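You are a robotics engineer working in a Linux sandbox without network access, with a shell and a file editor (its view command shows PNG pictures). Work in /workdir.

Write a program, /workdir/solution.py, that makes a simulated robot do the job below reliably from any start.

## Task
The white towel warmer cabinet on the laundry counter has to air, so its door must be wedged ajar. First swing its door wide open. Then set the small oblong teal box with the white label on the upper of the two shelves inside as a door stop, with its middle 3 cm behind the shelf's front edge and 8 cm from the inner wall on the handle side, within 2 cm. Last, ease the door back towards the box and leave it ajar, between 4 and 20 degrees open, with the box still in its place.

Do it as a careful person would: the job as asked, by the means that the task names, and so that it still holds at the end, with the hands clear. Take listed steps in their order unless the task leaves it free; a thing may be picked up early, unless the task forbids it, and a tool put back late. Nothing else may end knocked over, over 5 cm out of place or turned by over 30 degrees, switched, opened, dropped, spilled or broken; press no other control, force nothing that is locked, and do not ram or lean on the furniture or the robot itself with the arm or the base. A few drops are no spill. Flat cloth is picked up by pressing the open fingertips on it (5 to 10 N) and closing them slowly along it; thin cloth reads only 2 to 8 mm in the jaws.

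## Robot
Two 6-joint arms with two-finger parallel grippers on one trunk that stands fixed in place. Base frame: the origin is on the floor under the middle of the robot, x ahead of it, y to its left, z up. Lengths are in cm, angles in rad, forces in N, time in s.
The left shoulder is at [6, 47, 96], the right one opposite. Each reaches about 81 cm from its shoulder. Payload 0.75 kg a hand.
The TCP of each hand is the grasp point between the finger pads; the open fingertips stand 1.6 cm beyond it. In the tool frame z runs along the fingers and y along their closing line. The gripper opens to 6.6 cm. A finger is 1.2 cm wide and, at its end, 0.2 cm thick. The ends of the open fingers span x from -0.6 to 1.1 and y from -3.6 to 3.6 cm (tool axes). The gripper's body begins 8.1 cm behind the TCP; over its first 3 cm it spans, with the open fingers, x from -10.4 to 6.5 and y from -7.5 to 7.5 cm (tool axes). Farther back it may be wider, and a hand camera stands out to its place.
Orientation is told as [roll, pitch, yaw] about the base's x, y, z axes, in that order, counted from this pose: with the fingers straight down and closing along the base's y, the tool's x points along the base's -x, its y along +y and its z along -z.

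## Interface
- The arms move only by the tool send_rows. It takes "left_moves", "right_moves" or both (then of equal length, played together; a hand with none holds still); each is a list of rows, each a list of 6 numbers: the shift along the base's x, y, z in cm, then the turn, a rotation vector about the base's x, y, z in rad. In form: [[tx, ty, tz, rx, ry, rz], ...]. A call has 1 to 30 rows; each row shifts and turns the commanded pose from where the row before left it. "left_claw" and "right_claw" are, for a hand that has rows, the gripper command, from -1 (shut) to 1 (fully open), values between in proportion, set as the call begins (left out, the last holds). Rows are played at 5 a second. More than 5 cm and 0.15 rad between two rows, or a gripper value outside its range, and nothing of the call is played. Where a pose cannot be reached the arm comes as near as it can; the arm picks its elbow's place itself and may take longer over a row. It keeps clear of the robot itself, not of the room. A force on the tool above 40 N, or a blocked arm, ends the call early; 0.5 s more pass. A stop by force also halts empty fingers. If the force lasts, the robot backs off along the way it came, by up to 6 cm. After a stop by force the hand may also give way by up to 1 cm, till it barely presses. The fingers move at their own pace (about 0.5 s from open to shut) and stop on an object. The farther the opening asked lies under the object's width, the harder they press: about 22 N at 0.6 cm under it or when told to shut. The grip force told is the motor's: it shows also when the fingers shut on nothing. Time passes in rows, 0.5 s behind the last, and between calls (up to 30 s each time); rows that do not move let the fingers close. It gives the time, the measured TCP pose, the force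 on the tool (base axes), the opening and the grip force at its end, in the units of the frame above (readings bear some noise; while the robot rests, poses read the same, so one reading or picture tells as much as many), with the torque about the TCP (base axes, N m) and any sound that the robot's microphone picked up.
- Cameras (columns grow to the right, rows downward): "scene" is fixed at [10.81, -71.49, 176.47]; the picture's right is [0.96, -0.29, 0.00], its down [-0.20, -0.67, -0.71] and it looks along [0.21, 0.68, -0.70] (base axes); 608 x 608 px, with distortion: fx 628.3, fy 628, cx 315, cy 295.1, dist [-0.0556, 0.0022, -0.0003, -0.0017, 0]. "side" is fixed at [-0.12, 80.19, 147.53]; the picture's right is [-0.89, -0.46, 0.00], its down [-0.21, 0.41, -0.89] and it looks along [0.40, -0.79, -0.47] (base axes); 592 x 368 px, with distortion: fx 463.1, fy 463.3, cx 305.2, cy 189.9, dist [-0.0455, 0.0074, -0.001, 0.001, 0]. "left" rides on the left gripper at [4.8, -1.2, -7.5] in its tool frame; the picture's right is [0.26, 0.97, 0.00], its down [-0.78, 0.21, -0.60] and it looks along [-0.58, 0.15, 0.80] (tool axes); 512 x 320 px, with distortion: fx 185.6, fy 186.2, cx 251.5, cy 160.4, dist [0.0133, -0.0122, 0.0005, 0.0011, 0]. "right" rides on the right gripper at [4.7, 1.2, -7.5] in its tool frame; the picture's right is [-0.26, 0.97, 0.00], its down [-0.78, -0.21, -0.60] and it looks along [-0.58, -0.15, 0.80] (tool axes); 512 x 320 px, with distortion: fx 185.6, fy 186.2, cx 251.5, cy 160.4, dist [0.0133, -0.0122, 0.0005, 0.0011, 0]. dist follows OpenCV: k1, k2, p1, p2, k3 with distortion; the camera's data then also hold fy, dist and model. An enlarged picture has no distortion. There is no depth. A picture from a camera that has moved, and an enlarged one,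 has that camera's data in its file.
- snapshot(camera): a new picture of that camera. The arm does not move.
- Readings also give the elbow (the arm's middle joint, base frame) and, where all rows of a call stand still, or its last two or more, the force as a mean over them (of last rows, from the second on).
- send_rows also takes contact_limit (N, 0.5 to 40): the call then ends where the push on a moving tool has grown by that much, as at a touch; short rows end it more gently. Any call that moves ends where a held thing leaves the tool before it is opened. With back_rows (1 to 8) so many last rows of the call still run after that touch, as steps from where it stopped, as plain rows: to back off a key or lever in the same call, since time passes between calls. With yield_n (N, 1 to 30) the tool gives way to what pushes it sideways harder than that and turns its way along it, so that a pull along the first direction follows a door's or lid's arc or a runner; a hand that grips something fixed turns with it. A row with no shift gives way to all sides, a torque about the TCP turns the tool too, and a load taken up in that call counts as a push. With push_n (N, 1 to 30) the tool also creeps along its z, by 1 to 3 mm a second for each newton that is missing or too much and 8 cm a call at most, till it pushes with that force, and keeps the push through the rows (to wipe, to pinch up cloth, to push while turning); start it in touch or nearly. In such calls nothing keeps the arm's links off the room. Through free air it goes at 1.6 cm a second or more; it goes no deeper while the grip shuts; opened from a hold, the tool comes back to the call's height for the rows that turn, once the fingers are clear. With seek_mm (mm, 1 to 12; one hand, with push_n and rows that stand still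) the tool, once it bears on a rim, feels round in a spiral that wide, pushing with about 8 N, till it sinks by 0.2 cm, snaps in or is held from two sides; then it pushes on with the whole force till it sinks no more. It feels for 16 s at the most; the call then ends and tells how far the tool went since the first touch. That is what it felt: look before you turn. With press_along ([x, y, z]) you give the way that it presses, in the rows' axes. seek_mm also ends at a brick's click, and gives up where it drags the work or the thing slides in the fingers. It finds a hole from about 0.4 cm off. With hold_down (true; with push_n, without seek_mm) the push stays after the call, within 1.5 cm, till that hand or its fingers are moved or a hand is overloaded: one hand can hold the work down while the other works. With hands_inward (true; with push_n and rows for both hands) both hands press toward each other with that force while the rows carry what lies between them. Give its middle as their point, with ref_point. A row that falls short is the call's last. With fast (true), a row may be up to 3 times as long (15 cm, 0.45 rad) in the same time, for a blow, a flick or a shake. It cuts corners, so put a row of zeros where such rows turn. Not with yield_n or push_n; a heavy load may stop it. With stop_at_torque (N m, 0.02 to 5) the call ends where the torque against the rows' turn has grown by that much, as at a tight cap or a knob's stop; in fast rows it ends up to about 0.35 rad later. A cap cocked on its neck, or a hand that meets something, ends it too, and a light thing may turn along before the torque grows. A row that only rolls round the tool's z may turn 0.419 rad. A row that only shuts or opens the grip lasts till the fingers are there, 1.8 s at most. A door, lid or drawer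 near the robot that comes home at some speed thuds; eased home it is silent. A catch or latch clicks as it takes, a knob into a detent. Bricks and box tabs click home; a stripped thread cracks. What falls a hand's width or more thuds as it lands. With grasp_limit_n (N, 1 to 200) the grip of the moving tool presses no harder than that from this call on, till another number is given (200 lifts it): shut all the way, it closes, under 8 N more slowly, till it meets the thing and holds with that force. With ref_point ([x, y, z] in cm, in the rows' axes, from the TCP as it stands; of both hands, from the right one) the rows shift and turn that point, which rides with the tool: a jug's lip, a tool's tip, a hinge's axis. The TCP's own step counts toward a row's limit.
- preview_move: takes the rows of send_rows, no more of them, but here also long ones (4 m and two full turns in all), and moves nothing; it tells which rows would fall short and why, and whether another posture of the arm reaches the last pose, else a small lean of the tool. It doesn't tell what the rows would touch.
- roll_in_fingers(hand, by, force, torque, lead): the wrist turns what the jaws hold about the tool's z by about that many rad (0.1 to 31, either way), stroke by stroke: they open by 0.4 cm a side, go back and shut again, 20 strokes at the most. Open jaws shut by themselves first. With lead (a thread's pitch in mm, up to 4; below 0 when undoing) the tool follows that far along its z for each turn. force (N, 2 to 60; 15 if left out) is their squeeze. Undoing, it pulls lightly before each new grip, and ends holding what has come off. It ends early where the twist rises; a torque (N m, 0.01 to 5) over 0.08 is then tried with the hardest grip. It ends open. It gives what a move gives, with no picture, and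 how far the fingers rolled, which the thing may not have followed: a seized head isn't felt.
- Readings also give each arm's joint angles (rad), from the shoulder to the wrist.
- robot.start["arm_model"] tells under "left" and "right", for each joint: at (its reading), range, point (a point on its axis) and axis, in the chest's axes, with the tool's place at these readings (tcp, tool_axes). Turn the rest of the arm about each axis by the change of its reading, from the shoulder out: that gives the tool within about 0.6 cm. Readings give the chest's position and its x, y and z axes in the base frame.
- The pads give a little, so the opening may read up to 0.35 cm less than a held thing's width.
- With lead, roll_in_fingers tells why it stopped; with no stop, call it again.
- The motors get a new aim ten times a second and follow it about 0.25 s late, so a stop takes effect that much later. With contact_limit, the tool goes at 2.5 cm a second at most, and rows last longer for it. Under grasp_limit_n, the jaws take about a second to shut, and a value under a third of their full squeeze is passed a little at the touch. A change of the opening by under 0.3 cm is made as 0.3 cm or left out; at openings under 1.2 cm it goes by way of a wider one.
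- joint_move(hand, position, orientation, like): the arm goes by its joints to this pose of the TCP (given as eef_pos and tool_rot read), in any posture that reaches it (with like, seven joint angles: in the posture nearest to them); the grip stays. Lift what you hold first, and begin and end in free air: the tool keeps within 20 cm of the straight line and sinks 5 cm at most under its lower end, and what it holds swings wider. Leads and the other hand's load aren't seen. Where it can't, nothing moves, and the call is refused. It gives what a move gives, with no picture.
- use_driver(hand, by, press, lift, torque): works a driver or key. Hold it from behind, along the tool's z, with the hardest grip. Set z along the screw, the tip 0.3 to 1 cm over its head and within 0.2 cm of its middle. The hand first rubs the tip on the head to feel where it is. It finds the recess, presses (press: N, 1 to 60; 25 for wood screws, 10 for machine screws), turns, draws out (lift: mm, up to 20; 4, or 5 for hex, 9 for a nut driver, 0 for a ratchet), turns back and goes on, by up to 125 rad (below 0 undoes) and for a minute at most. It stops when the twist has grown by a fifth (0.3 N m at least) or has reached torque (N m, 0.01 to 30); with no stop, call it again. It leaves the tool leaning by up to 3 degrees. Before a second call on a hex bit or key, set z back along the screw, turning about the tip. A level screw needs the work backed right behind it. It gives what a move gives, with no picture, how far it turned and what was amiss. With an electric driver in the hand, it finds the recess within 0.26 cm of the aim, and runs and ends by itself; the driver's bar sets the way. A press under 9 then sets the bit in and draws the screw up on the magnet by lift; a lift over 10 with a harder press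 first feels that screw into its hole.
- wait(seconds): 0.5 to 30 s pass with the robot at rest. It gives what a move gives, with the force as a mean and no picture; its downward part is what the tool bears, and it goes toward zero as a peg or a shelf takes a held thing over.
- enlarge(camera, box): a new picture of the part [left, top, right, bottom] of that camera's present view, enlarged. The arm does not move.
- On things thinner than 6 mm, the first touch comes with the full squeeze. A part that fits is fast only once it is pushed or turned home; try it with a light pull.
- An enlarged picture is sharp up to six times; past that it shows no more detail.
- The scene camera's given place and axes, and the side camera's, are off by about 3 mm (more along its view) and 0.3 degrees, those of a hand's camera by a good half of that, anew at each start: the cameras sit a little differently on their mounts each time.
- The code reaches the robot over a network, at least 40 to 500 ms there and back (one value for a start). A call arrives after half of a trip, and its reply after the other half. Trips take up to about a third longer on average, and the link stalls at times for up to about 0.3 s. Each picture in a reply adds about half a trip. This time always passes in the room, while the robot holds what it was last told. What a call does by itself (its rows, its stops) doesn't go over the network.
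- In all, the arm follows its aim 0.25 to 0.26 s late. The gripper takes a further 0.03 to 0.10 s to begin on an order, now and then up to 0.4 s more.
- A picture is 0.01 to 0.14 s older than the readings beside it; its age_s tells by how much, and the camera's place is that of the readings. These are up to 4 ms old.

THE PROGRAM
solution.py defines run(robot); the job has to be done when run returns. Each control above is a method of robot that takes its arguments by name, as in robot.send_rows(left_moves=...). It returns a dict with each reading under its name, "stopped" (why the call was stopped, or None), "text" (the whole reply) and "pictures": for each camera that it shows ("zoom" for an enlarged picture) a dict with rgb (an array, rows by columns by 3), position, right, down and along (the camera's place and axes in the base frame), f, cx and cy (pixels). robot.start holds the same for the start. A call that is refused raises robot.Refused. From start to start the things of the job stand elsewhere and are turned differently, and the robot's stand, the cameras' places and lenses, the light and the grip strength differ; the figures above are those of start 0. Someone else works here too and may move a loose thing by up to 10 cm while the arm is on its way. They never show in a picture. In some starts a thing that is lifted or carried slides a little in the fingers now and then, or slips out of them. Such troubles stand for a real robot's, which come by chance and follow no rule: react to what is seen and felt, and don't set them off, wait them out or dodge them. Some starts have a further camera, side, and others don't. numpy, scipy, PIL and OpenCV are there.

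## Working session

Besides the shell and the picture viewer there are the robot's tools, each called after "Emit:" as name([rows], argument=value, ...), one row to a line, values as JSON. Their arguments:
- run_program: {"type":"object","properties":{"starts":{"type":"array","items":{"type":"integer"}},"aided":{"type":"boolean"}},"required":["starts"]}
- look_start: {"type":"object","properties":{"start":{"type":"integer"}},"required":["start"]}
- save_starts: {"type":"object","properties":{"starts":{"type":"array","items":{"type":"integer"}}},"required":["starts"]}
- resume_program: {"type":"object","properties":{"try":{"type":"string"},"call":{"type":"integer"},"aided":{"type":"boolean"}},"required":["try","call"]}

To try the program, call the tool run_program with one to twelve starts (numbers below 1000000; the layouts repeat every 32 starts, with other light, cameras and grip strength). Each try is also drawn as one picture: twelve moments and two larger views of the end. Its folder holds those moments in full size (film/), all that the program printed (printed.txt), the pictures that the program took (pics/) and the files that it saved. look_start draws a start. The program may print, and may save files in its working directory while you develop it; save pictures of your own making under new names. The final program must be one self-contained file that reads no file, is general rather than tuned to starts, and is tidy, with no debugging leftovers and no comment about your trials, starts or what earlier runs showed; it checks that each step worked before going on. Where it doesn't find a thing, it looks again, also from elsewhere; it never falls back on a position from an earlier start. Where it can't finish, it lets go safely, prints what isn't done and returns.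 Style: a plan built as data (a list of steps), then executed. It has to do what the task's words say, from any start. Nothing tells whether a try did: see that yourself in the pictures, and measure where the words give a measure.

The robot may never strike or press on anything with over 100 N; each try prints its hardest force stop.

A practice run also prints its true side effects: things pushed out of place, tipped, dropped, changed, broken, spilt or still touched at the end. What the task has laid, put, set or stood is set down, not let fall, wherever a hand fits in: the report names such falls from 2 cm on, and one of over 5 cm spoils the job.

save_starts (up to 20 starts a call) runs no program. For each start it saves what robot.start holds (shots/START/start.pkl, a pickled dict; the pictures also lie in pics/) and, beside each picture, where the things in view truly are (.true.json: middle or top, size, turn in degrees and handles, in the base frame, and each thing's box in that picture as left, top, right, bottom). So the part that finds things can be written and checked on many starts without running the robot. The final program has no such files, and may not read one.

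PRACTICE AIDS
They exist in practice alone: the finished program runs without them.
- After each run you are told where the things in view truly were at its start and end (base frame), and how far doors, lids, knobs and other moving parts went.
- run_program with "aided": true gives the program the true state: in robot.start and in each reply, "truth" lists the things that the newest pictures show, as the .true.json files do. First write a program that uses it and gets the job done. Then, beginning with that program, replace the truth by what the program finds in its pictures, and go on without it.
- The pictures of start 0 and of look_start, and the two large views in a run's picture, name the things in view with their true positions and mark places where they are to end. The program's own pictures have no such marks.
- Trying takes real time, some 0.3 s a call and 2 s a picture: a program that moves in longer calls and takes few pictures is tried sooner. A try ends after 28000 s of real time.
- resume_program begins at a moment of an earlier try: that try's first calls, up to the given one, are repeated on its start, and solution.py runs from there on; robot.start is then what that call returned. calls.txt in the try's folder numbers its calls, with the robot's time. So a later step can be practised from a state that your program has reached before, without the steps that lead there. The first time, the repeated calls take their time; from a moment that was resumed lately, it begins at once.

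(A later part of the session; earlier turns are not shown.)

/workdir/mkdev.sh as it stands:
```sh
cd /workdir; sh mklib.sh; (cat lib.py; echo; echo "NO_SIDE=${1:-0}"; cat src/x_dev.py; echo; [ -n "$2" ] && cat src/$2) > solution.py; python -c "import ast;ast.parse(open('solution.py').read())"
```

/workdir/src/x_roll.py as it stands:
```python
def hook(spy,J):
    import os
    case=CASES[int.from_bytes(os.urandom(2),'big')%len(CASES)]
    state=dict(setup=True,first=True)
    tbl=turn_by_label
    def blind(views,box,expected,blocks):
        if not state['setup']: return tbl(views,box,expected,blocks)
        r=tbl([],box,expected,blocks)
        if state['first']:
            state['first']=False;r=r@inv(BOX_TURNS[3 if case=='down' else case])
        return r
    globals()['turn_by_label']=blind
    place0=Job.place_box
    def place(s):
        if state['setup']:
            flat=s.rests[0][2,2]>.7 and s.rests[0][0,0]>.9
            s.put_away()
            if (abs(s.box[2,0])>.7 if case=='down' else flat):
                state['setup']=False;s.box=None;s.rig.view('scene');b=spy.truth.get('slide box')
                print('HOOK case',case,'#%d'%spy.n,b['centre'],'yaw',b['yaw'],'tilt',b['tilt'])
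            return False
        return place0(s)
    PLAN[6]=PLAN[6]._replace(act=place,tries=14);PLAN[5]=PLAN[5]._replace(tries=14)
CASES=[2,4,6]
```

Emit:
run_program(starts=[4000,4001,4002,4004,4005,4008], aided=true)

```text
start 4000: the program ran to its end; ended at 433 s after 173 calls; force stops 0; side effects: none; picture: runs/054_start4000/film.png
truly, at the start (base frame, cm): towel warmer door middle [61.3, 23.9, 100.9], turned to 0.0 degrees (shut 0.0, open 110.0); slide box middle [44.0, -0.8, 83.7], turned -90.0 degrees
truly, at the end (base frame, cm): towel warmer door middle [57.6, 24.0, 100.9], turned to 10.3 degrees (shut 0.0, open 110.0); slide box middle [66.8, 14.2, 103.5], turned -88.0 degrees; top towel warmer shelf top [75.8, 24.0, 100.8], turned -90.0 degrees; dish cloth middle [77.1, 23.8, 115.1], its own corners [[67.7, 33.7, 115.1], [67.1, 14.9, 115.1], [86.0, 14.3, 115.2], [86.5, 33.0, 115.2]], 100% lying open
truly, parts that move: towel warmer door turns from 0 (shut) to 110 (open) degrees: 0 at the start, 0 to 96.7 on the way, 10.3 at the end; towel warmer switch turns from -7 (shut) to 7 (open) degrees: -7 at the start, -7 to -7 on the way, -7 at the end; cleaning top drawer slides from 0 (shut) to 360 (open) mm: 0 at the start, 0 to 0 on the way, 0 at the end
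HOOK case 4 #90 [45.9, 0.6, 83.7] yaw 91.0 tilt 180

start 4001: the program ran to its end; ended at 462 s after 223 calls; force stops 0; side effects: none; picture: runs/054_start4001/film.png
truly, at the start (base frame, cm): towel warmer door middle [66.3, -6.1, 100.9], turned to 0.0 degrees (shut 0.0, open 110.0); slide box middle [48.3, -30.3, 83.7], turned -90.0 degrees
truly, at the end (base frame, cm): towel warmer door middle [62.4, -6.0, 100.9], turned to 10.8 degrees (shut 0.0, open 110.0); slide box middle [71.6, -16.2, 103.5], turned -90.0 degrees; wrapped soap middle [66.7, -52.0, 82.4], turned 180.0 degrees; towel warmer switch middle [66.3, -21.0, 84.4], turned to -7.0 degrees (shut -7.0, open 7.0)
truly, parts that move: towel warmer door turns from 0 (shut) to 110 (open) degrees: 0 at the start, 0 to 96.4 on the way, 10.8 at the end; towel warmer switch turns from -7 (shut) to 7 (open) degrees: -7 at the start, -7 to -7 on the way, -7 at the end; cleaning top drawer slides from 0 (shut) to 360 (open) mm: 0 at the start, 0 to 0 on the way, 0 at the end; mending top drawer slides from 0 (shut) to 360 (open) mm: 0 at the start, 0 to 0 on the way, 0 at the end
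HOOK case 2 #93 [50.8, -29.3, 83.8] yaw 136.0 tilt 90

start 4002: the program ran to its end; ended at 425 s after 182 calls; force stops 0; side effects: none; picture: runs/054_start4002/film.png
truly, at the start (base frame, cm): towel warmer door middle [61.3, -1.1, 100.9], turned to 0.0 degrees (shut 0.0, open 110.0); slide box middle [44.2, -27.8, 83.7], turned -90.0 degrees
truly, at the end (base frame, cm): towel warmer door middle [57.3, -1.0, 100.9], turned to 10.9 degrees (shut 0.0, open 110.0); slide box middle [67.0, -11.2, 103.5], turned -90.0 degrees; wrapped soap middle [60.0, -46.3, 82.4], turned -180.0 degrees; towel warmer switch middle [61.4, -16.0, 84.4], turned to -7.0 degrees (shut -7.0, open 7.0)
truly, parts that move: towel warmer door turns from 0 (shut) to 110 (open) degrees: 0 at the start, 0 to 96.9 on the way, 10.9 at the end; towel warmer switch turns from -7 (shut) to 7 (open) degrees: -7 at the start, -7 to -7 on the way, -7 at the end; cleaning top drawer slides from 0 (shut) to 360 (open) mm: 0 at the start, 0 to 0 on the way, 0 at the end
HOOK case 4 #87 [46.4, -24.5, 83.7] yaw 90.0 tilt 180

start 4004: the program ran to its end; ended at 466 s after 190 calls; force stops 0; side effects: none; picture: runs/054_start4004/film.png
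truly, at the start (base frame, cm): towel warmer door middle [61.3, -1.1, 100.9], turned to 0.0 degrees (shut 0.0, open 110.0); slide box middle [43.6, -26.9, 83.7], turned -90.0 degrees; towel warmer switch middle [61.3, -16.0, 84.4], turned to -7.0 degrees (shut -7.0, open 7.0)
truly, at the end (base frame, cm): towel warmer door middle [57.2, -1.0, 100.9], turned to 11.4 degrees (shut 0.0, open 110.0); slide box middle [66.8, -11.1, 103.5], turned -90.0 degrees; wrapped soap middle [60.0, -45.4, 82.4], turned 180.0 degrees; towel warmer switch middle [61.3, -16.0, 84.4], turned to -7.0 degrees (shut -7.0, open 7.0)
truly, parts that move: towel warmer door turns from 0 (shut) to 110 (open) degrees: 0 at the start, 0 to 96.1 on the way, 11.4 at the end; towel warmer switch turns from -7 (shut) to 7 (open) degrees: -7 at the start, -7 to -7 on the way, -7 at the end; cleaning top drawer slides from 0 (shut) to 360 (open) mm: 0 at the start, 0 to 0 on the way, 0 at the end; mending top drawer slides from 0 (shut) to 360 (open) mm: 0 at the start, 0 to 0 on the way, 0 at the end
HOOK case 6 #93 [46.0, -24.3, 83.8] yaw 176.0 tilt 90

start 4005: the program ran to its end; ended at 404 s after 185 calls; force stops 0; side effects: none; picture: runs/054_start4005/film.png
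truly, at the start (base frame, cm): towel warmer door middle [61.3, 23.9, 100.9], turned to 0.0 degrees (shut 0.0, open 110.0); slide box middle [45.7, -3.4, 83.7], turned -90.0 degrees
truly, at the end (base frame, cm): towel warmer door middle [57.4, 24.0, 100.9], turned to 10.8 degrees (shut 0.0, open 110.0); slide box middle [66.8, 14.0, 103.5], turned -89.0 degrees; top towel warmer shelf top [75.8, 24.0, 100.8], turned -90.0 degrees; dish cloth middle [77.1, 23.8, 115.1], its own corners [[67.7, 33.7, 115.1], [67.1, 14.9, 115.1], [86.0, 14.3, 115.2], [86.5, 33.0, 115.2]], 100% lying open
truly, parts that move: towel warmer door turns from 0 (shut) to 110 (open) degrees: 0 at the start, 0 to 97.9 on the way, 10.8 at the end; towel warmer switch turns from -7 (shut) to 7 (open) degrees: -7 at the start, -7 to -7 on the way, -7 at the end; cleaning top drawer slides from 0 (shut) to 360 (open) mm: 0 at the start, 0 to 0 on the way, 0 at the end
HOOK case 6 #92 [46.0, 0.7, 83.8] yaw 174.0 tilt 90

start 4008: the program ran to its end; ended at 379 s after 175 calls; force stops 0; side effects: none; picture: runs/054_start4008/film.png
truly, at the start (base frame, cm): towel warmer door middle [66.3, 23.9, 100.9], turned to 0.0 degrees (shut 0.0, open 110.0); slide box middle [49.1, -2.7, 83.7], turned -90.0 degrees
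truly, at the end (base frame, cm): towel warmer door middle [62.5, 24.0, 100.9], turned to 10.4 degrees (shut 0.0, open 110.0); slide box middle [71.8, 14.1, 103.5], turned -100.0 degrees; top towel warmer shelf top [80.8, 24.0, 100.8], turned -90.0 degrees; dish cloth middle [82.1, 23.8, 115.1], its own corners [[72.7, 33.7, 115.1], [72.1, 14.9, 115.1], [91.0, 14.3, 115.2], [91.5, 33.0, 115.2]], 100% lying open
truly, parts that move: towel warmer door turns from 0 (shut) to 110 (open) degrees: 0 at the start, 0 to 97.7 on the way, 10.4 at the end; towel warmer switch turns from -7 (shut) to 7 (open) degrees: -7 at the start, -7 to -7 on the way, -7 at the end; cleaning top drawer slides from 0 (shut) to 360 (open) mm: 0 at the start, 0 to 0 on the way, 0 at the end
HOOK case 6 #94 [50.9, 0.3, 83.8] yaw 48.0 tilt 90
```

```bash
cd /workdir && for s in 4000 4001 4002 4004 4005 4008; do echo "== $s"; sed -n '/HOOK/,$p' runs/054_start$s/debug.txt | grep -E "plan pick|label|did not|held|stop|broke|NOT" | grep -v "label top.* -> top" | cut -c1-170; done | head -150
```

```text
== 4000
did not work: set the box on the upper shelf
  plan pick 2.3 top+001 left [-3.6  0.  -0.2] dip 30 rests 20 top+000
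  label top+002 -> back+002 [2.   0.   1.01 0.   1.   0.   1.   0.  ]
did not work: pick up the box
  label back+002 -> back+001 [0 0 0 0 0 0 0 0]
  plan pick 2.3 back+001 left [-3.   0.   0.2] dip 35 rests 18 Sup-180
  label back+002 -> back+002 [2.   0.   1.01 0.   1.   0.   1.01 0.  ]
  label back+002 -> back+002 [2.   0.   1.05 0.   1.   0.   1.   0.  ]
  label back+002 -> back+002 [2.   0.   1.01 0.   1.   0.   1.01 0.  ]
  held #107 [-2.74  0.    0.24] dip 34.7 -> [46.3   1.05 83.89] yaw 1.5 pitch -0.6 merit 22 ([46.0, 0.5, 83.8], 91.0, 180)
  held #109 [-2.73  0.    0.25] dip 35.8 -> [46.17  1.46 85.18] yaw 1.3 pitch 0.5 merit 41 ([45.8, 0.9, 85.0], 91.0, 177)
  held #110 [-2.74 -0.    0.38] dip 35.8 -> [46.17  1.46 85.31] yaw 1.3 pitch 0.5 merit 42 ([45.9, 0.9, 85.2], 91.0, 177)
  held #115 [-3.07  0.   -0.85] dip 54.3 -> [46.88 18.4  90.15] yaw 56.2 pitch 88.1 merit 23 ([47.0, 18.6, 90.1], -26.0, 79)
   #116 t288 l 11 [46.7 18.  88.7] F [-1  3 -2] w 5.6 21.3 [ 0.8  0.7  1.2 -0.5  1.4 -1.1] ["stopped in row 8 (left hand): the force on the tool changed by as much as was
did not work: set the box on the upper shelf
  label Sup+059 -> Sup+058 [0 0 0 0 0 0 0 0]
  plan pick 1.8 Sup+058 left [-2.2  0.  -0.2] dip 65 rests 20 top+000
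  label Sup+059 -> Sup+059 [2.   0.   1.   0.   1.   0.   1.01 0.  ]
  label Sup+060 -> Sup+060 [2.   0.   1.01 0.   1.   0.   1.   0.  ]
  label Sup+060 -> Sup+060 [2.   0.   1.01 0.   1.   0.   1.01 0.  ]
  held #131 [-3.42 -0.   -0.44] dip 64.3 -> [47.7  18.8  86.33] yaw -75.3 pitch 87.6 merit 36 ([47.7, 18.4, 86.5], -31.0, 90)
  held #133 [-3.38  0.   -0.47] dip 64.0 -> [47.21 18.81 87.95] yaw -142.9 pitch 88.0 merit 66 ([47.2, 18.5, 88.1], -31.0, 90)
  held #137 [-3.36  0.   -0.6 ] dip 23.8 -> [ 53.92  14.59 106.22] yaw 0.0 pitch -0.6 merit 49 ([53.5, 14.0, 106.1], -89.0, 2)
  held #139 [-3.43  0.   -0.59] dip 23.3 -> [ 66.67  14.73 107.12] yaw 0.3 pitch -1.1 merit 49 ([66.3, 14.2, 107.0], -88.0, 2)
  held #142 [-3.42  0.   -0.52] dip 24.3 -> [ 67.41  14.74 105.  ] yaw 0.5 pitch -0.3 merit 47 ([67.0, 14.2, 104.8], -88.0, 1)
== 4001
did not work: set the box on the upper shelf
  label top+000 -> side+001 [1.29 0.   1.01 0.   0.96 0.   0.96 0.  ]
  plan pick 2.3 side+001 right [-2.2 -0.2  0. ] dip 41 rests 30 Sup-180
  label side+000 -> side+000 [2.   0.   1.08 0.   1.   0.   1.   0.  ]
  label side+000 -> side+000 [2.   0.   1.09 0.   1.01 0.   1.   0.  ]
did not work: pick up the box
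  plan pick 1.9 top-002 right [-3.6  0.   0.6] dip 41 rests 20 top+000
  label top-002 -> side-002 [2.   0.   1.08 0.   1.   0.   1.   0.  ]
did not work: pick up the box
  label side-002 -> side-002 [0 0 0 0 0 0 0 0]
  plan pick 2.0 side-002 right [-3.  -0.2  0. ] dip 41 rests 30 Sup-180
  label side-002 -> side-002 [2.   0.   1.07 0.   1.   0.   1.   0.  ]
  label side-001 -> side-001 [2.   0.   1.07 0.   1.01 0.   1.   0.  ]
  label side-002 -> side-002 [2.   0.   1.05 0.   1.   0.   1.   0.  ]
  held #119 [-2.79 -0.46  0.  ] dip 40.2 -> [ 50.65 -38.1   84.05] yaw -1.8 pitch 0.5 merit 23 ([52.0, -37.5, 83.8], 15.0, 90)
  held #121 [-2.77 -0.44 -0.  ] dip 42.0 -> [ 50.28 -38.36  86.24] yaw -2.2 pitch 2.3 merit 56 ([51.6, -37.8, 86.1], -159.0, 89)
  held #122 [-2.8  -0.49 -0.  ] dip 42.0 -> [ 50.3  -38.36  86.3 ] yaw -2.2 pitch 2.3 merit 56 ([51.6, -37.8, 86.1], -161.0, 89)
   #124 t256 r 16 [ 51.8 -29.1  95.3] F [-1 -1  0] w 0.0 26.0 [0.1 0.4 1.5 0.7 1.2 1.5] ['stopped in row 16 (right hand): the held thing left the tool; the commanded pose
did not work: set the box on the upper shelf
  plan pick 1.5 top-015 right [-3.6  0.   0.6] dip 36 rests 20 top+000
did not work: pick up the box
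  plan pick 1.4 top+164 right [ 3.6 -0.   0.6] dip 36 rests 28 top+045
  held #143 [3.59 0.   0.37] dip 35.9 -> [ 69.06 -35.84  83.99] yaw 164.7 pitch -0.8 merit 26 ([70.2, -35.5, 83.8], 74.0, 0)
  held #145 [ 3.6  -0.    0.38] dip 38.1 -> [ 68.67 -35.88  84.73] yaw 165.1 pitch -2.9 merit 57 ([69.8, -35.6, 84.6], 74.0, 2)
  held #146 [ 3.62 -0.    0.33] dip 38.1 -> [ 68.69 -35.88  84.79] yaw 165.1 pitch -2.8 merit 57 ([69.8, -35.6, 84.6], 74.0, 2)
  held #149 [3.8 0.  0.4] dip 35.5 -> [ 49.54 -37.85  87.32] yaw 90.0 pitch -8.7 merit 50 ([50.4, -37.1, 86.9], 0.0, 9)
  held #152 [3.8  0.   0.42] dip 26.1 -> [ 49.42 -38.    84.82] yaw 90.1 pitch 1.0 merit 47 ([50.2, -37.3, 84.4], 0.0, 1)
did not work: set the box on the upper shelf
  plan pick 1.9 top+089 right [-3.   0.   0.6] dip 36 rests 20 top+000
  held #170 [-2.8  -0.    0.43] dip 34.0 -> [ 49.28 -37.8   84.09] yaw 90.2 pitch -0.7 merit 22 ([50.5, -37.2, 83.8], 0.0, 0)
  held #172 [-2.82 -0.    0.4 ] dip 33.7 -> [ 48.88 -37.62  86.03] yaw 89.9 pitch -1.0 merit 60 ([50.1, -37.0, 85.7], -1.0, 3)
  held #178 [-2.81  0.    0.43] dip 34.5 -> [ 57.01 -16.8  105.8 ] yaw 0.2 pitch 0.1 merit 57 ([58.2, -16.3, 105.5], -91.0, 1)
  held #180 [-2.85 -0.    0.39] dip 33.4 -> [ 70.05 -17.11 107.57] yaw 0.1 pitch -0.6 merit 51 ([71.1, -16.6, 107.3], -91.0, 2)
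  held #183 [-2.85  0.    0.39] dip 33.9 -> [ 70.65 -16.79 104.15] yaw 0.1 pitch 1.9 merit 50 ([71.8, -16.3, 103.9], -90.0, 4)
== 4002
did not work: set the box on the upper shelf
  plan pick 2.1 top+000 right [-3.6  0.  -0.2] dip 36 rests 20 top+000
  label top+001 -> back+001 [2.   0.   1.01 0.   1.   0.   1.01 0.  ]
did not work: pick up the box
  label back+001 -> back+001 [0 0 0 0 0 0 0 0]
  plan pick 2.4 back+001 right [-3.   0.   0.2] dip 41 rests 31 Sup-180
  label back+000 -> back+000 [2.   0.   1.01 0.   1.   0.   1.01 0.  ]
  label back+001 -> back+001 [2.   0.   1.04 0.   1.   0.   1.   0.  ]
  label back+000 -> back+000 [2.   0.   1.01 0.   1.   0.   1.   0.  ]
  held #104 [-2.74 -0.    0.48] dip 40.1 -> [ 46.09 -24.01  83.93] yaw 0.5 pitch 0.1 merit 20 ([46.5, -24.5, 83.8], 91.0, 180)
  held #106 [-2.73 -0.    0.5 ] dip 41.8 -> [ 45.69 -24.6   86.35] yaw -0.1 pitch 1.7 merit 60 ([46.1, -25.1, 86.2], 90.0, 178)
  held #107 [-2.75  0.    0.55] dip 41.8 -> [ 45.72 -24.6   86.4 ] yaw -0.1 pitch 1.7 merit 60 ([46.2, -25.0, 86.3], 90.0, 178)
  held #111 [-2.83 -0.    0.48] dip 50.0 -> [ 45.88 -23.76  90.65] yaw -42.0 pitch 89.8 merit 59 ([46.4, -24.3, 90.6], 29.0, 90)
  held #113 [-2.86 -0.    0.49] dip 49.6 -> [ 45.65 -23.97  87.51] yaw 87.2 pitch 89.7 merit 60 ([46.2, -24.5, 87.4], 30.0, 90)
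did not work: set the box on the upper shelf
  label Sup+120 -> Sup+122 [0 0 0 0 0 0 0 0]
  plan pick 2.5 Sup+122 right [-3.   0.  -0.2] dip 60 rests 20 top+000
  label Sup+119 -> Sup+119 [2.   0.   1.01 0.   1.   0.   1.   0.  ]
  label Sup+120 -> Sup+120 [2. 0. 1. 0. 1. 0. 1. 0.]
  label Sup+120 -> Sup+120 [2. 0. 1. 0. 1. 0. 1. 0.]
  held #129 [-3.01  0.   -0.22] dip 60.5 -> [ 46.13 -23.92  86.57] yaw 79.5 pitch 89.2 merit 28 ([46.5, -24.4, 86.5], 29.0, 90)
  held #131 [-2.99  0.   -0.23] dip 60.1 -> [ 45.93 -24.27  88.37] yaw -159.8 pitch 87.7 merit 62 ([46.3, -24.7, 88.3], 29.0, 90)
  held #135 [-3.01 -0.   -0.15] dip 29.8 -> [ 53.26 -10.31 105.82] yaw 0.2 pitch 3.5 merit 44 ([53.5, -10.8, 105.8], -89.0, 4)
  held #137 [-3.02 -0.   -0.09] dip 25.5 -> [ 66.25 -11.09 107.49] yaw 0.3 pitch 0.0 merit 39 ([66.5, -11.6, 107.6], -89.0, 2)
  held #140 [-2.99 -0.   -0.03] dip 25.0 -> [ 66.7  -10.83 104.72] yaw -0.3 pitch -0.4 merit 42 ([66.9, -11.3, 104.7], -90.0, 1)
== 4004
did not work: set the box on the upper shelf
  plan pick 2.1 top+000 right [-3.6  0.  -0.2] dip 35 rests 20 top-000
  label top+001 -> side+001 [2.   0.   1.   0.   1.   0.   1.05 0.  ]
did not work: pick up the box
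  label side+001 -> side+000 [0 0 0 0 0 0 0 0]
  plan pick 2.6 side+000 right [-3.   0.2 -0. ] dip 40 rests 31 Sup+180
  label side+000 -> side+000 [2.   0.   1.   0.   1.   0.   1.06 0.  ]
  label side+001 -> side+001 [2.   0.   1.   0.   1.   0.   1.06 0.  ]
  label side+000 -> side+000 [2.   0.   1.   0.   1.01 0.   1.03 0.  ]
  held #110 [-2.85  0.39  0.  ] dip 39.4 -> [ 45.53 -24.44  83.81] yaw 0.8 pitch -0.5 merit 21 ([46.1, -24.3, 83.8], -115.0, 90)
  held #112 [-2.88  0.39 -0.  ] dip 40.8 -> [ 45.3  -24.86  86.15] yaw 0.7 pitch 1.0 merit 60 ([45.8, -24.7, 86.2], 51.0, 91)
  held #113 [-2.91  0.45 -0.  ] dip 40.8 -> [ 45.33 -24.86  86.21] yaw 0.7 pitch 1.0 merit 60 ([45.9, -24.7, 86.3], 51.0, 91)
  held #117 [-2.98  0.35  0.  ] dip 50.2 -> [ 45.39 -32.57  90.  ] yaw 168.1 pitch 89.0 merit 57 ([46.2, -32.3, 90.3], 89.0, 89)
  held #119 [-2.9   0.38 -0.  ] dip 50.3 -> [ 45.41 -32.41  88.12] yaw 21.3 pitch 89.1 merit 57 ([46.2, -32.1, 88.4], 90.0, 91)
did not work: set the box on the upper shelf
  label Sup+180 -> Sup+179 [0 0 0 0 0 0 0 0]
  plan pick 2.5 Sup+179 right [-3.   0.  -0.2] dip 60 rests 20 top-000
  label Sup+179 -> Sup+179 [2.   0.   1.01 0.   1.   0.   1.   0.  ]
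  label Sup+179 -> Sup+179 [2.   0.   1.02 0.   1.   0.   1.   0.  ]
  label Sup+179 -> Sup+179 [2.   0.   1.02 0.   1.   0.   1.   0.  ]
  held #135 [-2.94 -0.   -0.28] dip 60.5 -> [ 45.49 -32.56  86.08] yaw 135.5 pitch 89.3 merit 29 ([46.4, -32.4, 86.5], 89.0, 90)
  held #137 [-2.88  0.   -0.27] dip 62.2 -> [ 45.38 -32.63  88.58] yaw -175.1 pitch 87.8 merit 69 ([46.3, -32.4, 89.0], 89.0, 89)
  held #143 [-2.91  0.   -0.25] dip 29.6 -> [ 53.03 -11.09 105.99] yaw 0.2 pitch -0.3 merit 59 ([53.4, -11.0, 105.8], -90.0, 1)
  held #145 [-2.9   0.   -0.26] dip 29.0 -> [ 65.84 -11.63 107.18] yaw 0.3 pitch -0.5 merit 53 ([66.2, -11.5, 107.1], -90.0, 1)
  held #148 [-2.89  0.   -0.17] dip 29.7 -> [ 66.39 -11.21 104.51] yaw -0.1 pitch -0.4 merit 50 ([66.7, -11.1, 104.3], -90.0, 1)
== 4005
did not work: set the box on the upper shelf
  plan pick 2.3 top-001 left [-3.6  0.  -0.2] dip 35 rests 20 top-000
  label top+000 -> side+000 [2.   0.   1.   0.   1.01 0.   1.07 0.  ]
did not work: pick up the box
  label side+000 -> side-001 [0 0 0 0 0 0 0 0]
  plan pick 2.3 side-001 left [-3.   0.2 -0. ] dip 35 rests 17 Sup+180
  label side+000 -> side+000 [2.   0.   1.   0.   1.   0.   1.09 0.  ]
  label side+000 -> side+000 [2.  0.  1.  0.  1.  0.  1.1 0. ]
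  label side+000 -> side+000 [2.   0.   1.   0.   1.02 0.   1.06 0.  ]
  held #109 [-2.89  0.31  0.  ] dip 35.0 -> [46.37  1.3  83.98] yaw -0.1 pitch -0.3 merit 18 ([46.2, 0.5, 83.8], 20.0, 90)
  held #111 [-2.88  0.29  0.  ] dip 36.1 -> [46.18  1.5  85.19] yaw -0.4 pitch 0.5 merit 57 ([46.0, 0.7, 85.0], -66.0, 88)
  held #112 [-2.9   0.39  0.  ] dip 36.1 -> [46.19  1.5  85.3 ] yaw -0.4 pitch 0.4 merit 56 ([46.0, 0.7, 85.1], -66.0, 88)
  held #118 [-2.82  0.32  0.  ] dip 54.3 -> [46.17  1.56 90.44] yaw 114.7 pitch 89.9 merit 55 ([46.1, 0.7, 90.3], 90.0, 89)
  held #120 [-2.87  0.31  0.  ] dip 53.7 -> [46.08  1.62 88.81] yaw -14.0 pitch 88.8 merit 55 ([46.0, 0.8, 88.7], 90.0, 91)
did not work: set the box on the upper shelf
  label Sup+180 -> Sup+179 [0 0 0 0 0 0 0 0]
  plan pick 2.3 Sup+179 left [-3.6  0.  -0.2] dip 55 rests 20 top-000
  label Sup+179 -> Sup+179 [2.   0.   1.01 0.   1.   0.   1.   0.  ]
  label Sup+180 -> Sup+180 [2.   0.   1.05 0.   1.   0.   1.   0.  ]
  label Sup-180 -> Sup-180 [2.   0.   1.04 0.   1.   0.   1.05 0.  ]
  label Sup-180 -> Sup-180 [2.   0.   1.03 0.   1.   0.   1.07 0.  ]
  held #142 [-3.4   0.   -0.35] dip 54.2 -> [46.43  1.2  86.53] yaw 114.1 pitch 89.9 merit 23 ([46.3, 0.4, 86.5], 90.0, 90)
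  held #144 [-3.29 -0.   -0.33] dip 55.2 -> [46.28  1.44 88.58] yaw 126.7 pitch 87.8 merit 65 ([46.2, 0.6, 88.5], 90.0, 89)
  held #149 [-3.5  -0.   -0.46] dip 36.2 -> [ 53.73  14.72 106.03] yaw -0.1 pitch 0.7 merit 55 ([53.5, 14.0, 106.0], -89.0, 0)
  held #151 [-3.48 -0.   -0.45] dip 34.6 -> [ 66.67  14.91 107.16] yaw -0.6 pitch -1.7 merit 56 ([66.4, 14.3, 106.9], -90.0, 1)
  held #154 [-3.48 -0.   -0.45] dip 36.1 -> [ 67.14  14.64 104.83] yaw -0.3 pitch -0.5 merit 55 ([66.8, 14.0, 104.4], -89.0, 1)
== 4008
did not work: set the box on the upper shelf
  label top-001 -> side-002 [1.27 0.   0.94 0.   0.94 0.   0.98 0.  ]
  plan pick 2.5 side-002 left [-3.   0.2 -0. ] dip 36 rests 11 Sup+179
  label side-001 -> side-001 [2.   0.   1.   0.   1.   0.   1.07 0.  ]
  label side-001 -> side-001 [2.   0.   1.   0.   1.   0.   1.06 0.  ]
  label side-001 -> side-001 [2.   0.   1.   0.   1.02 0.   1.06 0.  ]
  held #106 [-3.06  0.5   0.  ] dip 35.0 -> [51.97 -0.18 84.17] yaw -1.6 pitch -0.0 merit 18 ([51.0, 0.0, 83.8], 0.0, 90)
  held #108 [-3.07  0.5  -0.  ] dip 36.2 -> [51.81  0.05 85.28] yaw -1.9 pitch 0.6 merit 58 ([50.8, 0.4, 84.9], -74.0, 88)
  held #109 [-3.08  0.59 -0.  ] dip 36.2 -> [51.82  0.04 85.38] yaw -1.9 pitch 0.5 merit 57 ([50.8, 0.3, 85.0], -75.0, 88)
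```

```bash
cd /workdir && sed -i "s/^CASES=.*/CASES=[3,5,5,7,'down','down']/" src/x_roll.py && sh mkdev.sh 0 x_roll.py && tail -2 solution.py
```

```text
    PLAN[6]=PLAN[6]._replace(act=place,tries=14);PLAN[5]=PLAN[5]._replace(tries=14)
CASES=[3,5,5,7,'down','down']
```

Emit:
run_program(starts=[4000,4003,4006,4007,4008,4009,4010,4001], aided=true)

```text
start 4000: the program ran to its end; ended at 818 s after 312 calls; force stops 0; side effects: none; picture: runs/055_start4000/film.png
truly, at the start (base frame, cm): towel warmer door middle [61.3, 23.9, 100.9], turned to 0.0 degrees (shut 0.0, open 110.0); slide box middle [44.0, -0.8, 83.7], turned -90.0 degrees
truly, at the end (base frame, cm): towel warmer door middle [57.6, 24.0, 100.9], turned to 10.2 degrees (shut 0.0, open 110.0); slide box middle [66.6, 14.0, 103.5], turned -90.0 degrees; top towel warmer shelf top [75.8, 24.0, 100.8], turned -90.0 degrees; dish cloth middle [77.1, 23.8, 115.1], its own corners [[67.7, 33.7, 115.1], [67.1, 14.9, 115.1], [86.0, 14.3, 115.2], [86.5, 33.0, 115.2]], 100% lying open
truly, parts that move: towel warmer door turns from 0 (shut) to 110 (open) degrees: 0 at the start, 0 to 96.9 on the way, 10.2 at the end; towel warmer switch turns from -7 (shut) to 7 (open) degrees: -7 at the start, -7 to -7 on the way, -7 at the end; cleaning top drawer slides from 0 (shut) to 360 (open) mm: 0 at the start, 0 to 0 on the way, 0 at the end
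HOOK case down #155 [46.1, 1.5, 86.5] yaw 179.0 tilt 90

start 4003: the program ran to its end; ended at 645 s after 255 calls; force stops 0; side effects: none; picture: runs/055_start4003/film.png
truly, at the start (base frame, cm): towel warmer door middle [61.3, -1.1, 100.9], turned to 0.0 degrees (shut 0.0, open 110.0); slide box middle [45.5, -28.1, 83.7], turned -90.0 degrees
truly, at the end (base frame, cm): towel warmer door middle [57.3, -1.0, 100.9], turned to 11.1 degrees (shut 0.0, open 110.0); slide box middle [67.0, -11.4, 103.5], turned -90.0 degrees; wrapped soap middle [61.2, -47.0, 82.4], turned 180.0 degrees; towel warmer switch middle [61.3, -16.0, 84.4], turned to -7.0 degrees (shut -7.0, open 7.0)
truly, parts that move: towel warmer door turns from 0 (shut) to 110 (open) degrees: 0 at the start, 0 to 96.5 on the way, 11.1 at the end; towel warmer switch turns from -7 (shut) to 7 (open) degrees: -7 at the start, -7 to -7 on the way, -7 at the end; cleaning top drawer slides from 0 (shut) to 360 (open) mm: 0 at the start, 0 to 0 on the way, 0 at the end
HOOK case 5 #131 [46.0, -24.8, 83.7] yaw -89.0 tilt 180

start 4006: the program ran to its end; ended at 487 s after 178 calls; force stops 0; side effects: slide box tipped; picture: runs/055_start4006/film.png
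truly, at the start (base frame, cm): towel warmer door middle [61.3, -1.1, 100.9], turned to 0.0 degrees (shut 0.0, open 110.0); slide box middle [44.1, -26.3, 83.7], turned -90.0 degrees
truly, at the end (base frame, cm): 
truly, parts that move: towel warmer door turns from 0 (shut) to 110 (open) degrees: 0 at the start, 0 to 96 on the way, 96 at the end; towel warmer switch turns from -7 (shut) to 7 (open) degrees: -7 at the start, -7 to -7 on the way, -7 at the end; cleaning top drawer slides from 0 (shut) to 360 (open) mm: 0 at the start, 0 to 0 on the way, 0 at the end
HOOK case 5 #92 [45.8, -24.8, 83.8] yaw -90.0 tilt 179
NOT DONE: pick up the box; set the box on the upper shelf; have the door wide open; check the box's place; ease the door back until it is ajar; check the door and the box through the gap; clear the hands

start 4007: the program ran to its end; ended at 327 s after 160 calls; force stops 0; side effects: none; picture: runs/055_start4007/film.png
truly, at the start (base frame, cm): towel warmer door middle [61.3, 23.9, 100.9], turned to 0.0 degrees (shut 0.0, open 110.0); slide box middle [44.8, -2.2, 83.7], turned -90.0 degrees
truly, at the end (base frame, cm): towel warmer door middle [57.5, 24.0, 100.9], turned to 10.6 degrees (shut 0.0, open 110.0); slide box middle [66.9, 14.3, 103.5], turned -94.0 degrees; top towel warmer shelf top [75.8, 24.0, 100.8], turned -90.0 degrees; dish cloth middle [77.1, 23.8, 115.1], its own corners [[67.7, 33.7, 115.1], [67.1, 14.9, 115.1], [86.0, 14.3, 115.2], [86.5, 33.0, 115.2]], 100% lying open
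truly, parts that move: towel warmer door turns from 0 (shut) to 110 (open) degrees: 0 at the start, 0 to 95.4 on the way, 10.6 at the end; towel warmer switch turns from -7 (shut) to 7 (open) degrees: -7 at the start, -7 to -7 on the way, -7 at the end; cleaning top drawer slides from 0 (shut) to 360 (open) mm: 0 at the start, 0 to 0 on the way, 0 at the end
HOOK case 5 #69 [47.0, 16.4, 83.7] yaw 89.0 tilt 0

start 4008: the program ran to its end; ended at 693 s after 383 calls; force stops 0; side effects: none; picture: runs/055_start4008/film.png
truly, at the start (base frame, cm): towel warmer door middle [66.3, 23.9, 100.9], turned to 0.0 degrees (shut 0.0, open 110.0); slide box middle [49.1, -2.7, 83.7], turned -90.0 degrees
truly, at the end (base frame, cm): towel warmer door middle [44.0, 46.0, 100.9], turned to 97.1 degrees (shut 0.0, open 110.0); slide box middle [51.1, 0.3, 83.7], turned 88.0 degrees; towel warmer switch middle [66.4, 9.0, 84.4], turned to -7.0 degrees (shut -7.0, open 7.0); cleaning top drawer middle [60.4, 10.5, 66.4], slid to 0.0 (shut 0.0, open 36.0); wrapped soap middle [65.0, -22.0, 82.4], turned -180.0 degrees
truly, parts that move: towel warmer door turns from 0 (shut) to 110 (open) degrees: 0 at the start, 0 to 97.1 on the way, 97.1 at the end; towel warmer switch turns from -7 (shut) to 7 (open) degrees: -7 at the start, -7 to -7 on the way, -7 at the end; cleaning top drawer slides from 0 (shut) to 360 (open) mm: 0 at the start, 0 to 0 on the way, 0 at the end
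NOT DONE: set the box on the upper shelf; have the door wide open; check the box's place; ease the door back until it is ajar; check the door and the box through the gap; clear the hands

start 4009: the program ran to its end; ended at 785 s after 329 calls; force stops 0; side effects: none; picture: runs/055_start4009/film.png
truly, at the start (base frame, cm): towel warmer door middle [61.3, 23.9, 100.9], turned to 0.0 degrees (shut 0.0, open 110.0); slide box middle [45.7, -2.8, 83.7], turned -90.0 degrees
truly, at the end (base frame, cm): towel warmer door middle [39.0, 45.7, 100.9], turned to 96.4 degrees (shut 0.0, open 110.0); slide box middle [49.2, 12.3, 83.7], turned 97.0 degrees; top towel warmer shelf top [75.8, 24.0, 100.8], turned -90.0 degrees; dish cloth middle [77.1, 23.8, 115.1], its own corners [[67.7, 33.7, 115.1], [67.1, 14.9, 115.1], [86.0, 14.3, 115.2], [86.5, 33.0, 115.2]], 100% lying open
truly, parts that move: towel warmer door turns from 0 (shut) to 110 (open) degrees: 0 at the start, 0 to 96.4 on the way, 96.4 at the end; towel warmer switch turns from -7 (shut) to 7 (open) degrees: -7 at the start, -7 to -7 on the way, -7 at the end; cleaning top drawer slides from 0 (shut) to 360 (open) mm: 0 at the start, 0 to 0 on the way, 0 at the end
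NOT DONE: pick up the box; set the box on the upper shelf; have the door wide open; check the box's place; ease the door back until it is ajar; check the door and the box through the gap; clear the hands

start 4010: the program ran to its end; ended at 473 s after 192 calls; force stops 0; side effects: none; picture: runs/055_start4010/film.png
truly, at the start (base frame, cm): towel warmer door middle [61.3, -1.1, 100.9], turned to 0.0 degrees (shut 0.0, open 110.0); slide box middle [45.9, -28.7, 83.7], turned -90.0 degrees
truly, at the end (base frame, cm): towel warmer door middle [57.2, -1.0, 100.9], turned to 11.2 degrees (shut 0.0, open 110.0); slide box middle [66.9, -11.1, 103.5], turned -91.0 degrees; wrapped soap middle [58.7, -47.0, 82.4], turned 180.0 degrees; towel warmer switch middle [61.3, -16.0, 84.4], turned to -7.0 degrees (shut -7.0, open 7.0)
truly, parts that move: towel warmer door turns from 0 (shut) to 110 (open) degrees: 0 at the start, 0 to 96 on the way, 11.2 at the end; towel warmer switch turns from -7 (shut) to 7 (open) degrees: -7 at the start, -7 to -7 on the way, -7 at the end; cleaning top drawer slides from 0 (shut) to 360 (open) mm: 0 at the start, 0 to 0 on the way, 0 at the end; mending top drawer slides from 0 (shut) to 360 (open) mm: 0 at the start, 0 to 0 on the way, 0 at the end
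HOOK case 3 #86 [46.1, -24.4, 83.8] yaw -1.0 tilt 90

start 4001: the program ran to its end; ended at 571 s after 264 calls; force stops 0; side effects: none; picture: runs/055_start4001/film.png
truly, at the start (base frame, cm): towel warmer door middle [66.3, -6.1, 100.9], turned to 0.0 degrees (shut 0.0, open 110.0); slide box middle [48.3, -30.3, 83.7], turned -90.0 degrees
truly, at the end (base frame, cm): towel warmer door middle [62.3, -6.0, 100.9], turned to 11.1 degrees (shut 0.0, open 110.0); slide box middle [71.6, -16.4, 103.5], turned -89.0 degrees; wrapped soap middle [66.7, -52.0, 82.4], turned 180.0 degrees; towel warmer switch middle [66.3, -21.0, 84.4], turned to -7.0 degrees (shut -7.0, open 7.0)
truly, parts that move: towel warmer door turns from 0 (shut) to 110 (open) degrees: 0 at the start, 0 to 96.1 on the way, 11.1 at the end; towel warmer switch turns from -7 (shut) to 7 (open) degrees: -7 at the start, -7 to -7 on the way, -7 at the end; cleaning top drawer slides from 0 (shut) to 360 (open) mm: 0 at the start, 0 to 0 on the way, 0 at the end
HOOK case 5 #96 [51.0, -29.0, 83.8] yaw -90.0 tilt 179
```

```bash
cd /workdir && cp solution_v4.py solution.py; for d in runs/055_start*; do echo "== $d"; grep -E "HOOK|plan pick|did not|stop|broke|NOT" $d/debug.txt | cut -c1-210 | sed 's/did not work: /  X /'; done | head -170
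```

```text
== runs/055_start4000
  plan pick 3.0 side+180 left [ 0.   0.2 -0. ] dip 75 rests 68 top+000
  X set the box on the upper shelf
  plan pick 2.3 side+002 left [-2.2  0.2 -0. ] dip 40 rests 18 Sup-180
  X pick up the box
  plan pick 2.4 side+004 left [-3.   0.2 -0. ] dip 40 rests 18 Sup-180
  X pick up the box
  plan pick 2.4 side+007 left [-3.   0.2 -0. ] dip 40 rests 18 Sup-180
  X pick up the box
  plan pick 2.4 side+009 left [-3.   0.2 -0. ] dip 40 rests 18 Sup-180
HOOK case down #155 [46.1, 1.5, 86.5] yaw 179.0 tilt 90
  X set the box on the upper shelf
  plan pick 2.4 SDN-180 left [ 3.  -0.  -0.2] dip 55 rests 108 top+045
  X set the box on the upper shelf
  plan pick 2.3 top-178 left [ 2.2 -0.  -0.2] dip 75 rests 18 top+000
   #210 t545 l 5 [48.8 17.2 86.8] F [11 -7 -1] w 5.43 24.9 [ 0.5  0.8  0.9  0.2  1.6 -2.5] ["stopped in row 2 (left hand): the force on the tool changed by as much as was asked; the commanded pose now lies on t
  X set the box on the upper shelf
  plan pick 2.4 side+005 left [-3.   0.2 -0. ] dip 35 rests 18 Sup-180
  X set the box on the upper shelf
  plan pick 2.3 Sup-178 left [-3.6  0.  -0.2] dip 55 rests 20 top+000
== runs/055_start4001
  plan pick 1.9 back-180 right [-2.2 -0.   0.2] dip 74 rests 30 Sup-180
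  X set the box on the upper shelf
  plan pick 2.5 Sup+089 right [-3.   0.  -0.2] dip 60 rests 20 top+000
HOOK case 5 #96 [51.0, -29.0, 83.8] yaw -90.0 tilt 179
  X set the box on the upper shelf
  plan pick 2.8 top-179 right [ 0.   0.  -0.2] dip 76 rests 14 top+000
  X pick up the box
  plan pick 2.4 side+001 right [-3.6 -0.2  0. ] dip 36 rests 30 Sup-180
  X pick up the box
  plan pick 2.9 top-179 right [ 0.   0.  -0.2] dip 76 rests 15 top+000
  X pick up the box
  plan pick 2.8 top-178 right [ 0.   0.  -0.2] dip 76 rests 15 top+000
  X pick up the box
  plan pick 2.6 side+002 right [-3.6 -0.2  0. ] dip 76 rests 30 Sup-180
  X pick up the box
  plan pick 2.8 top-178 right [ 0.   0.  -0.2] dip 76 rests 15 top+000
  X pick up the box
  plan pick 2.6 side+002 right [-3.6 -0.2  0. ] dip 76 rests 30 Sup-180
  X pick up the box
  plan pick 2.8 top-177 right [ 0.   0.  -0.2] dip 76 rests 15 top+000
  X pick up the box
  plan pick 2.6 side+003 right [-3.6 -0.2  0. ] dip 76 rests 30 Sup-180
  X pick up the box
  plan pick 2.8 top-177 right [ 0.   0.  -0.2] dip 76 rests 15 top+000
  X pick up the box
  plan pick 1.9 back+003 right [ 0.  -0.  -0.6] dip 61 rests 30 Sup-180
  X pick up the box
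  plan pick 3.2 side-178 right [-2.2 -0.2 -0. ] dip 74 rests 30 Sup-180
  X set the box on the upper shelf
  plan pick 2.5 Sup+179 right [-3.   0.  -0.2] dip 60 rests 20 top+000
  X pick up the box
  plan pick 2.5 Sup+088 right [-3.   0.  -0.2] dip 60 rests 20 top+000
== runs/055_start4003
  plan pick 2.8 back-179 right [-2.2 -0.   0.2] dip 74 rests 31 Sup-180
  X pick up the box
  plan pick 2.9 back-179 right [-2.2 -0.   0.2] dip 74 rests 31 Sup-180
  X pick up the box
  plan pick 2.9 back-179 right [-2.2 -0.   0.2] dip 74 rests 31 Sup-180
  X pick up the box
  plan pick 2.9 back-179 right [-2.2 -0.   0.2] dip 74 rests 31 Sup-180
  X set the box on the upper shelf
  plan pick 2.5 Sup+121 right [-3.   0.  -0.2] dip 60 rests 20 top+000
HOOK case 5 #131 [46.0, -24.8, 83.7] yaw -89.0 tilt 180
  X set the box on the upper shelf
  plan pick 2.3 top-179 right [ 2.2 -0.  -0.2] dip 75 rests 16 top+000
  X set the box on the upper shelf
  plan pick 2.1 top-002 right [-3.6  0.  -0.2] dip 35 rests 20 top+000
  X pick up the box
  plan pick 2.3 back-002 right [-3.6  0.   0.2] dip 35 rests 31 Sup-180
  X set the box on the upper shelf
  plan pick 2.5 Sup+145 right [-3.   0.  -0.2] dip 59 rests 20 top+000
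== runs/055_start4006
  plan pick 2.4 back-180 right [-2.2 -0.   0.2] dip 74 rests 31 Sup-180
  X set the box on the upper shelf
  plan pick 2.5 Sup+119 right [-3.   0.  -0.2] dip 61 rests 20 top+000
HOOK case 5 #92 [45.8, -24.8, 83.8] yaw -90.0 tilt 179
  X set the box on the upper shelf
  plan pick 2.2 top+001 right [-3.6  0.  -0.2] dip 30 rests 20 top+000
  X pick up the box
  plan pick 2.4 top-180 right [ 2.2 -0.  -0.2] dip 75 rests 18 top+000
  X pick up the box
  plan pick 2.2 back-001 right [-2.2  0.   0.2] dip 40 rests 31 Sup-180
  X pick up the box
  plan pick 2.4 top+180 right [ 2.2 -0.  -0.2] dip 75 rests 18 top+000
  X pick up the box
  plan pick 2.3 back-001 right [-2.2  0.   0.2] dip 40 rests 31 Sup-180
  X pick up the box
  plan pick 2.4 top+180 right [ 2.2 -0.  -0.2] dip 75 rests 18 top+000
  X pick up the box
  plan pick 2.2 back-001 right [-3.   0.   0.2] dip 35 rests 31 Sup-180
  X pick up the box
  plan pick 2.4 top-179 right [ 2.2 -0.  -0.2] dip 75 rests 18 top+000
  X pick up the box
  plan pick 2.2 back-001 right [-2.2  0.   0.2] dip 40 rests 31 Sup-180
  X pick up the box
  plan pick 2.4 top+180 right [ 2.2 -0.  -0.2] dip 75 rests 18 top+000
  X pick up the box
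  plan pick 2.2 back-001 right [-3.   0.   0.2] dip 35 rests 31 Sup-180
  X pick up the box
  plan pick 2.4 top-180 right [ 2.2 -0.  -0.2] dip 75 rests 18 top+000
  X pick up the box
  plan pick 2.3 back-001 right [-2.2  0.   0.2] dip 40 rests 31 Sup-180
  X pick up the box
  plan pick 2.4 top+180 right [ 2.2 -0.  -0.2] dip 75 rests 18 top+000
  X pick up the box
NOT DONE: pick up the box; set the box on the upper shelf; have the door wide open; check the box's place; ease the door back until it is ajar; check the door and the box through the gap; clear the hands
== runs/055_start4007
  plan pick 2.2 back+180 left [2.2 0.  0.2] dip 75 rests 68 top+001
HOOK case 5 #69 [47.0, 16.4, 83.7] yaw 89.0 tilt 0
  X set the box on the upper shelf
  plan pick 1.9 top+000 left [-3.6  0.  -0.2] dip 35 rests 20 top+001
  X pick up the box
  plan pick 2.4 top+180 left [ 2.2 -0.  -0.2] dip 75 rests 17 top+001
  X set the box on the upper shelf
  plan pick 2.2 top+017 left [-3.6  0.   0.6] dip 35 rests 20 top+001
== runs/055_start4008
  plan pick 2.3 side+180 left [ 3.6  0.2 -0. ] dip 30 rests 84 top+044
  X set the box on the upper shelf
  plan pick 2.5 side+179 left [ 3.6  0.2 -0. ] dip 89 rests 36 top-001
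   #83 t184 l 5 [47.3  8.  86.4] F [ 13 -13   2] w 5.53 31.0 [ 0.8  0.9  0.8 -0.1  1.4  0.8] ["stopped in row 2 (left hand): the force on the tool changed by as much as was asked; the commanded pose now lies on
  X set the box on the upper shelf
  plan pick 2.3 side-176 left [ 3.6  0.2 -0. ] dip 89 rests 36 top-001
  X set the box on the upper shelf
  plan pick 2.2 side+006 left [-2.2  0.2 -0. ] dip 40 rests 10 Sup+179
  X pick up the box
  plan pick 1.9 top+007 left [-3.6  0.   0.6] dip 35 rests 20 top-001
  X set the box on the upper shelf
  plan pick 2.2 top-000 left [-3.6  0.  -0.2] dip 30 rests 20 top-001
  X set the box on the upper shelf
  plan pick 2.4 top-001 left [-3.6  0.  -0.2] dip 30 rests 20 top-001
  X set the box on the upper shelf
  plan pick 2.2 top+001 left [-3.6  0.  -0.2] dip 30 rests 20 top-001
  X set the box on the upper shelf
  plan pick 2.2 top+001 left [-3.6  0.  -0.2] dip 30 rests 20 top-001
  X set the box on the upper shelf
  plan pick 2.2 top-000 left [-3.6  0.  -0.2] dip 30 rests 20 top-001
  X set the box on the upper shelf
  plan pick 2.1 top-001 left [-3.6  0.  -0.2] dip 30 rests 20 top-001
  X set the box on the upper shelf
  plan pick 2.2 top+001 left [-3.6  0.  -0.2] dip 30 rests 20 top-001
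  X set the box on the upper shelf
  plan pick 2.1 top-001 left [-3.6  0.  -0.2] dip 30 rests 20 top-001
  X set the box on the upper shelf
  plan pick 2.1 top-002 left [-3.6  0.  -0.2] dip 30 rests 20 top-001
   #355 t651 l 4 [46.9 -0.9 83.6] F [  7 -14  -2] w 5.53 31.1 [ 1.1  0.9  1.2 -1.4  0.9  1.9] ["stopped in row 4 (left hand): the force on the tool changed by as much as was asked; the commanded pose now lies o
  X set the box on the upper shelf
  plan pick 2.2 top+001 left [-3.6  0.  -0.2] dip 30 rests 20 top-001
  X set the box on the upper shelf
NOT DONE: set the box on the upper shelf; have the door wide open; check the box's place; ease the door back until it is ajar; check the door and the box through the gap; clear the hands
== runs/055_start4009
  plan pick 2.2 side+180 left [ 3.   0.2 -0. ] dip 76 rests 72 top-000
  X set the box on the upper shelf
  plan pick 2.2 side+008 left [-3.6  0.2 -0. ] dip 35 rests 14 Sup+180
  X pick up the box
  plan pick 2.3 side+007 left [-2.2  0.2 -0. ] dip 41 rests 13 Sup+180
  X pick up the box
  plan pick 2.2 side+010 left [-2.2  0.2 -0. ] dip 41 rests 13 Sup+180
  X pick up the box
  plan pick 2.3 side+013 left [-3.   0.2 -0. ] dip 41 rests 13 Sup+180
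  X pick up the box
  plan pick 2.2 side+011 left [-3.   0.2 -0. ] dip 41 rests 13 Sup+180
  X pick up the box
  plan pick 2.4 side+015 left [-2.2  0.2 -0. ] dip 46 rests 13 Sup+180
  X pick up the box
  plan pick 2.4 side+007 left [-2.2  0.2 -0. ] dip 46 rests 14 Sup+180
  X pick up the box
  plan pick 2.4 side+007 left [-2.2  0.2 -0. ] dip 46 rests 14 Sup+180
  X pick up the box
  plan pick 2.4 side+010 left [-2.2  0.2 -0. ] dip 46 rests 14 Sup+180
```

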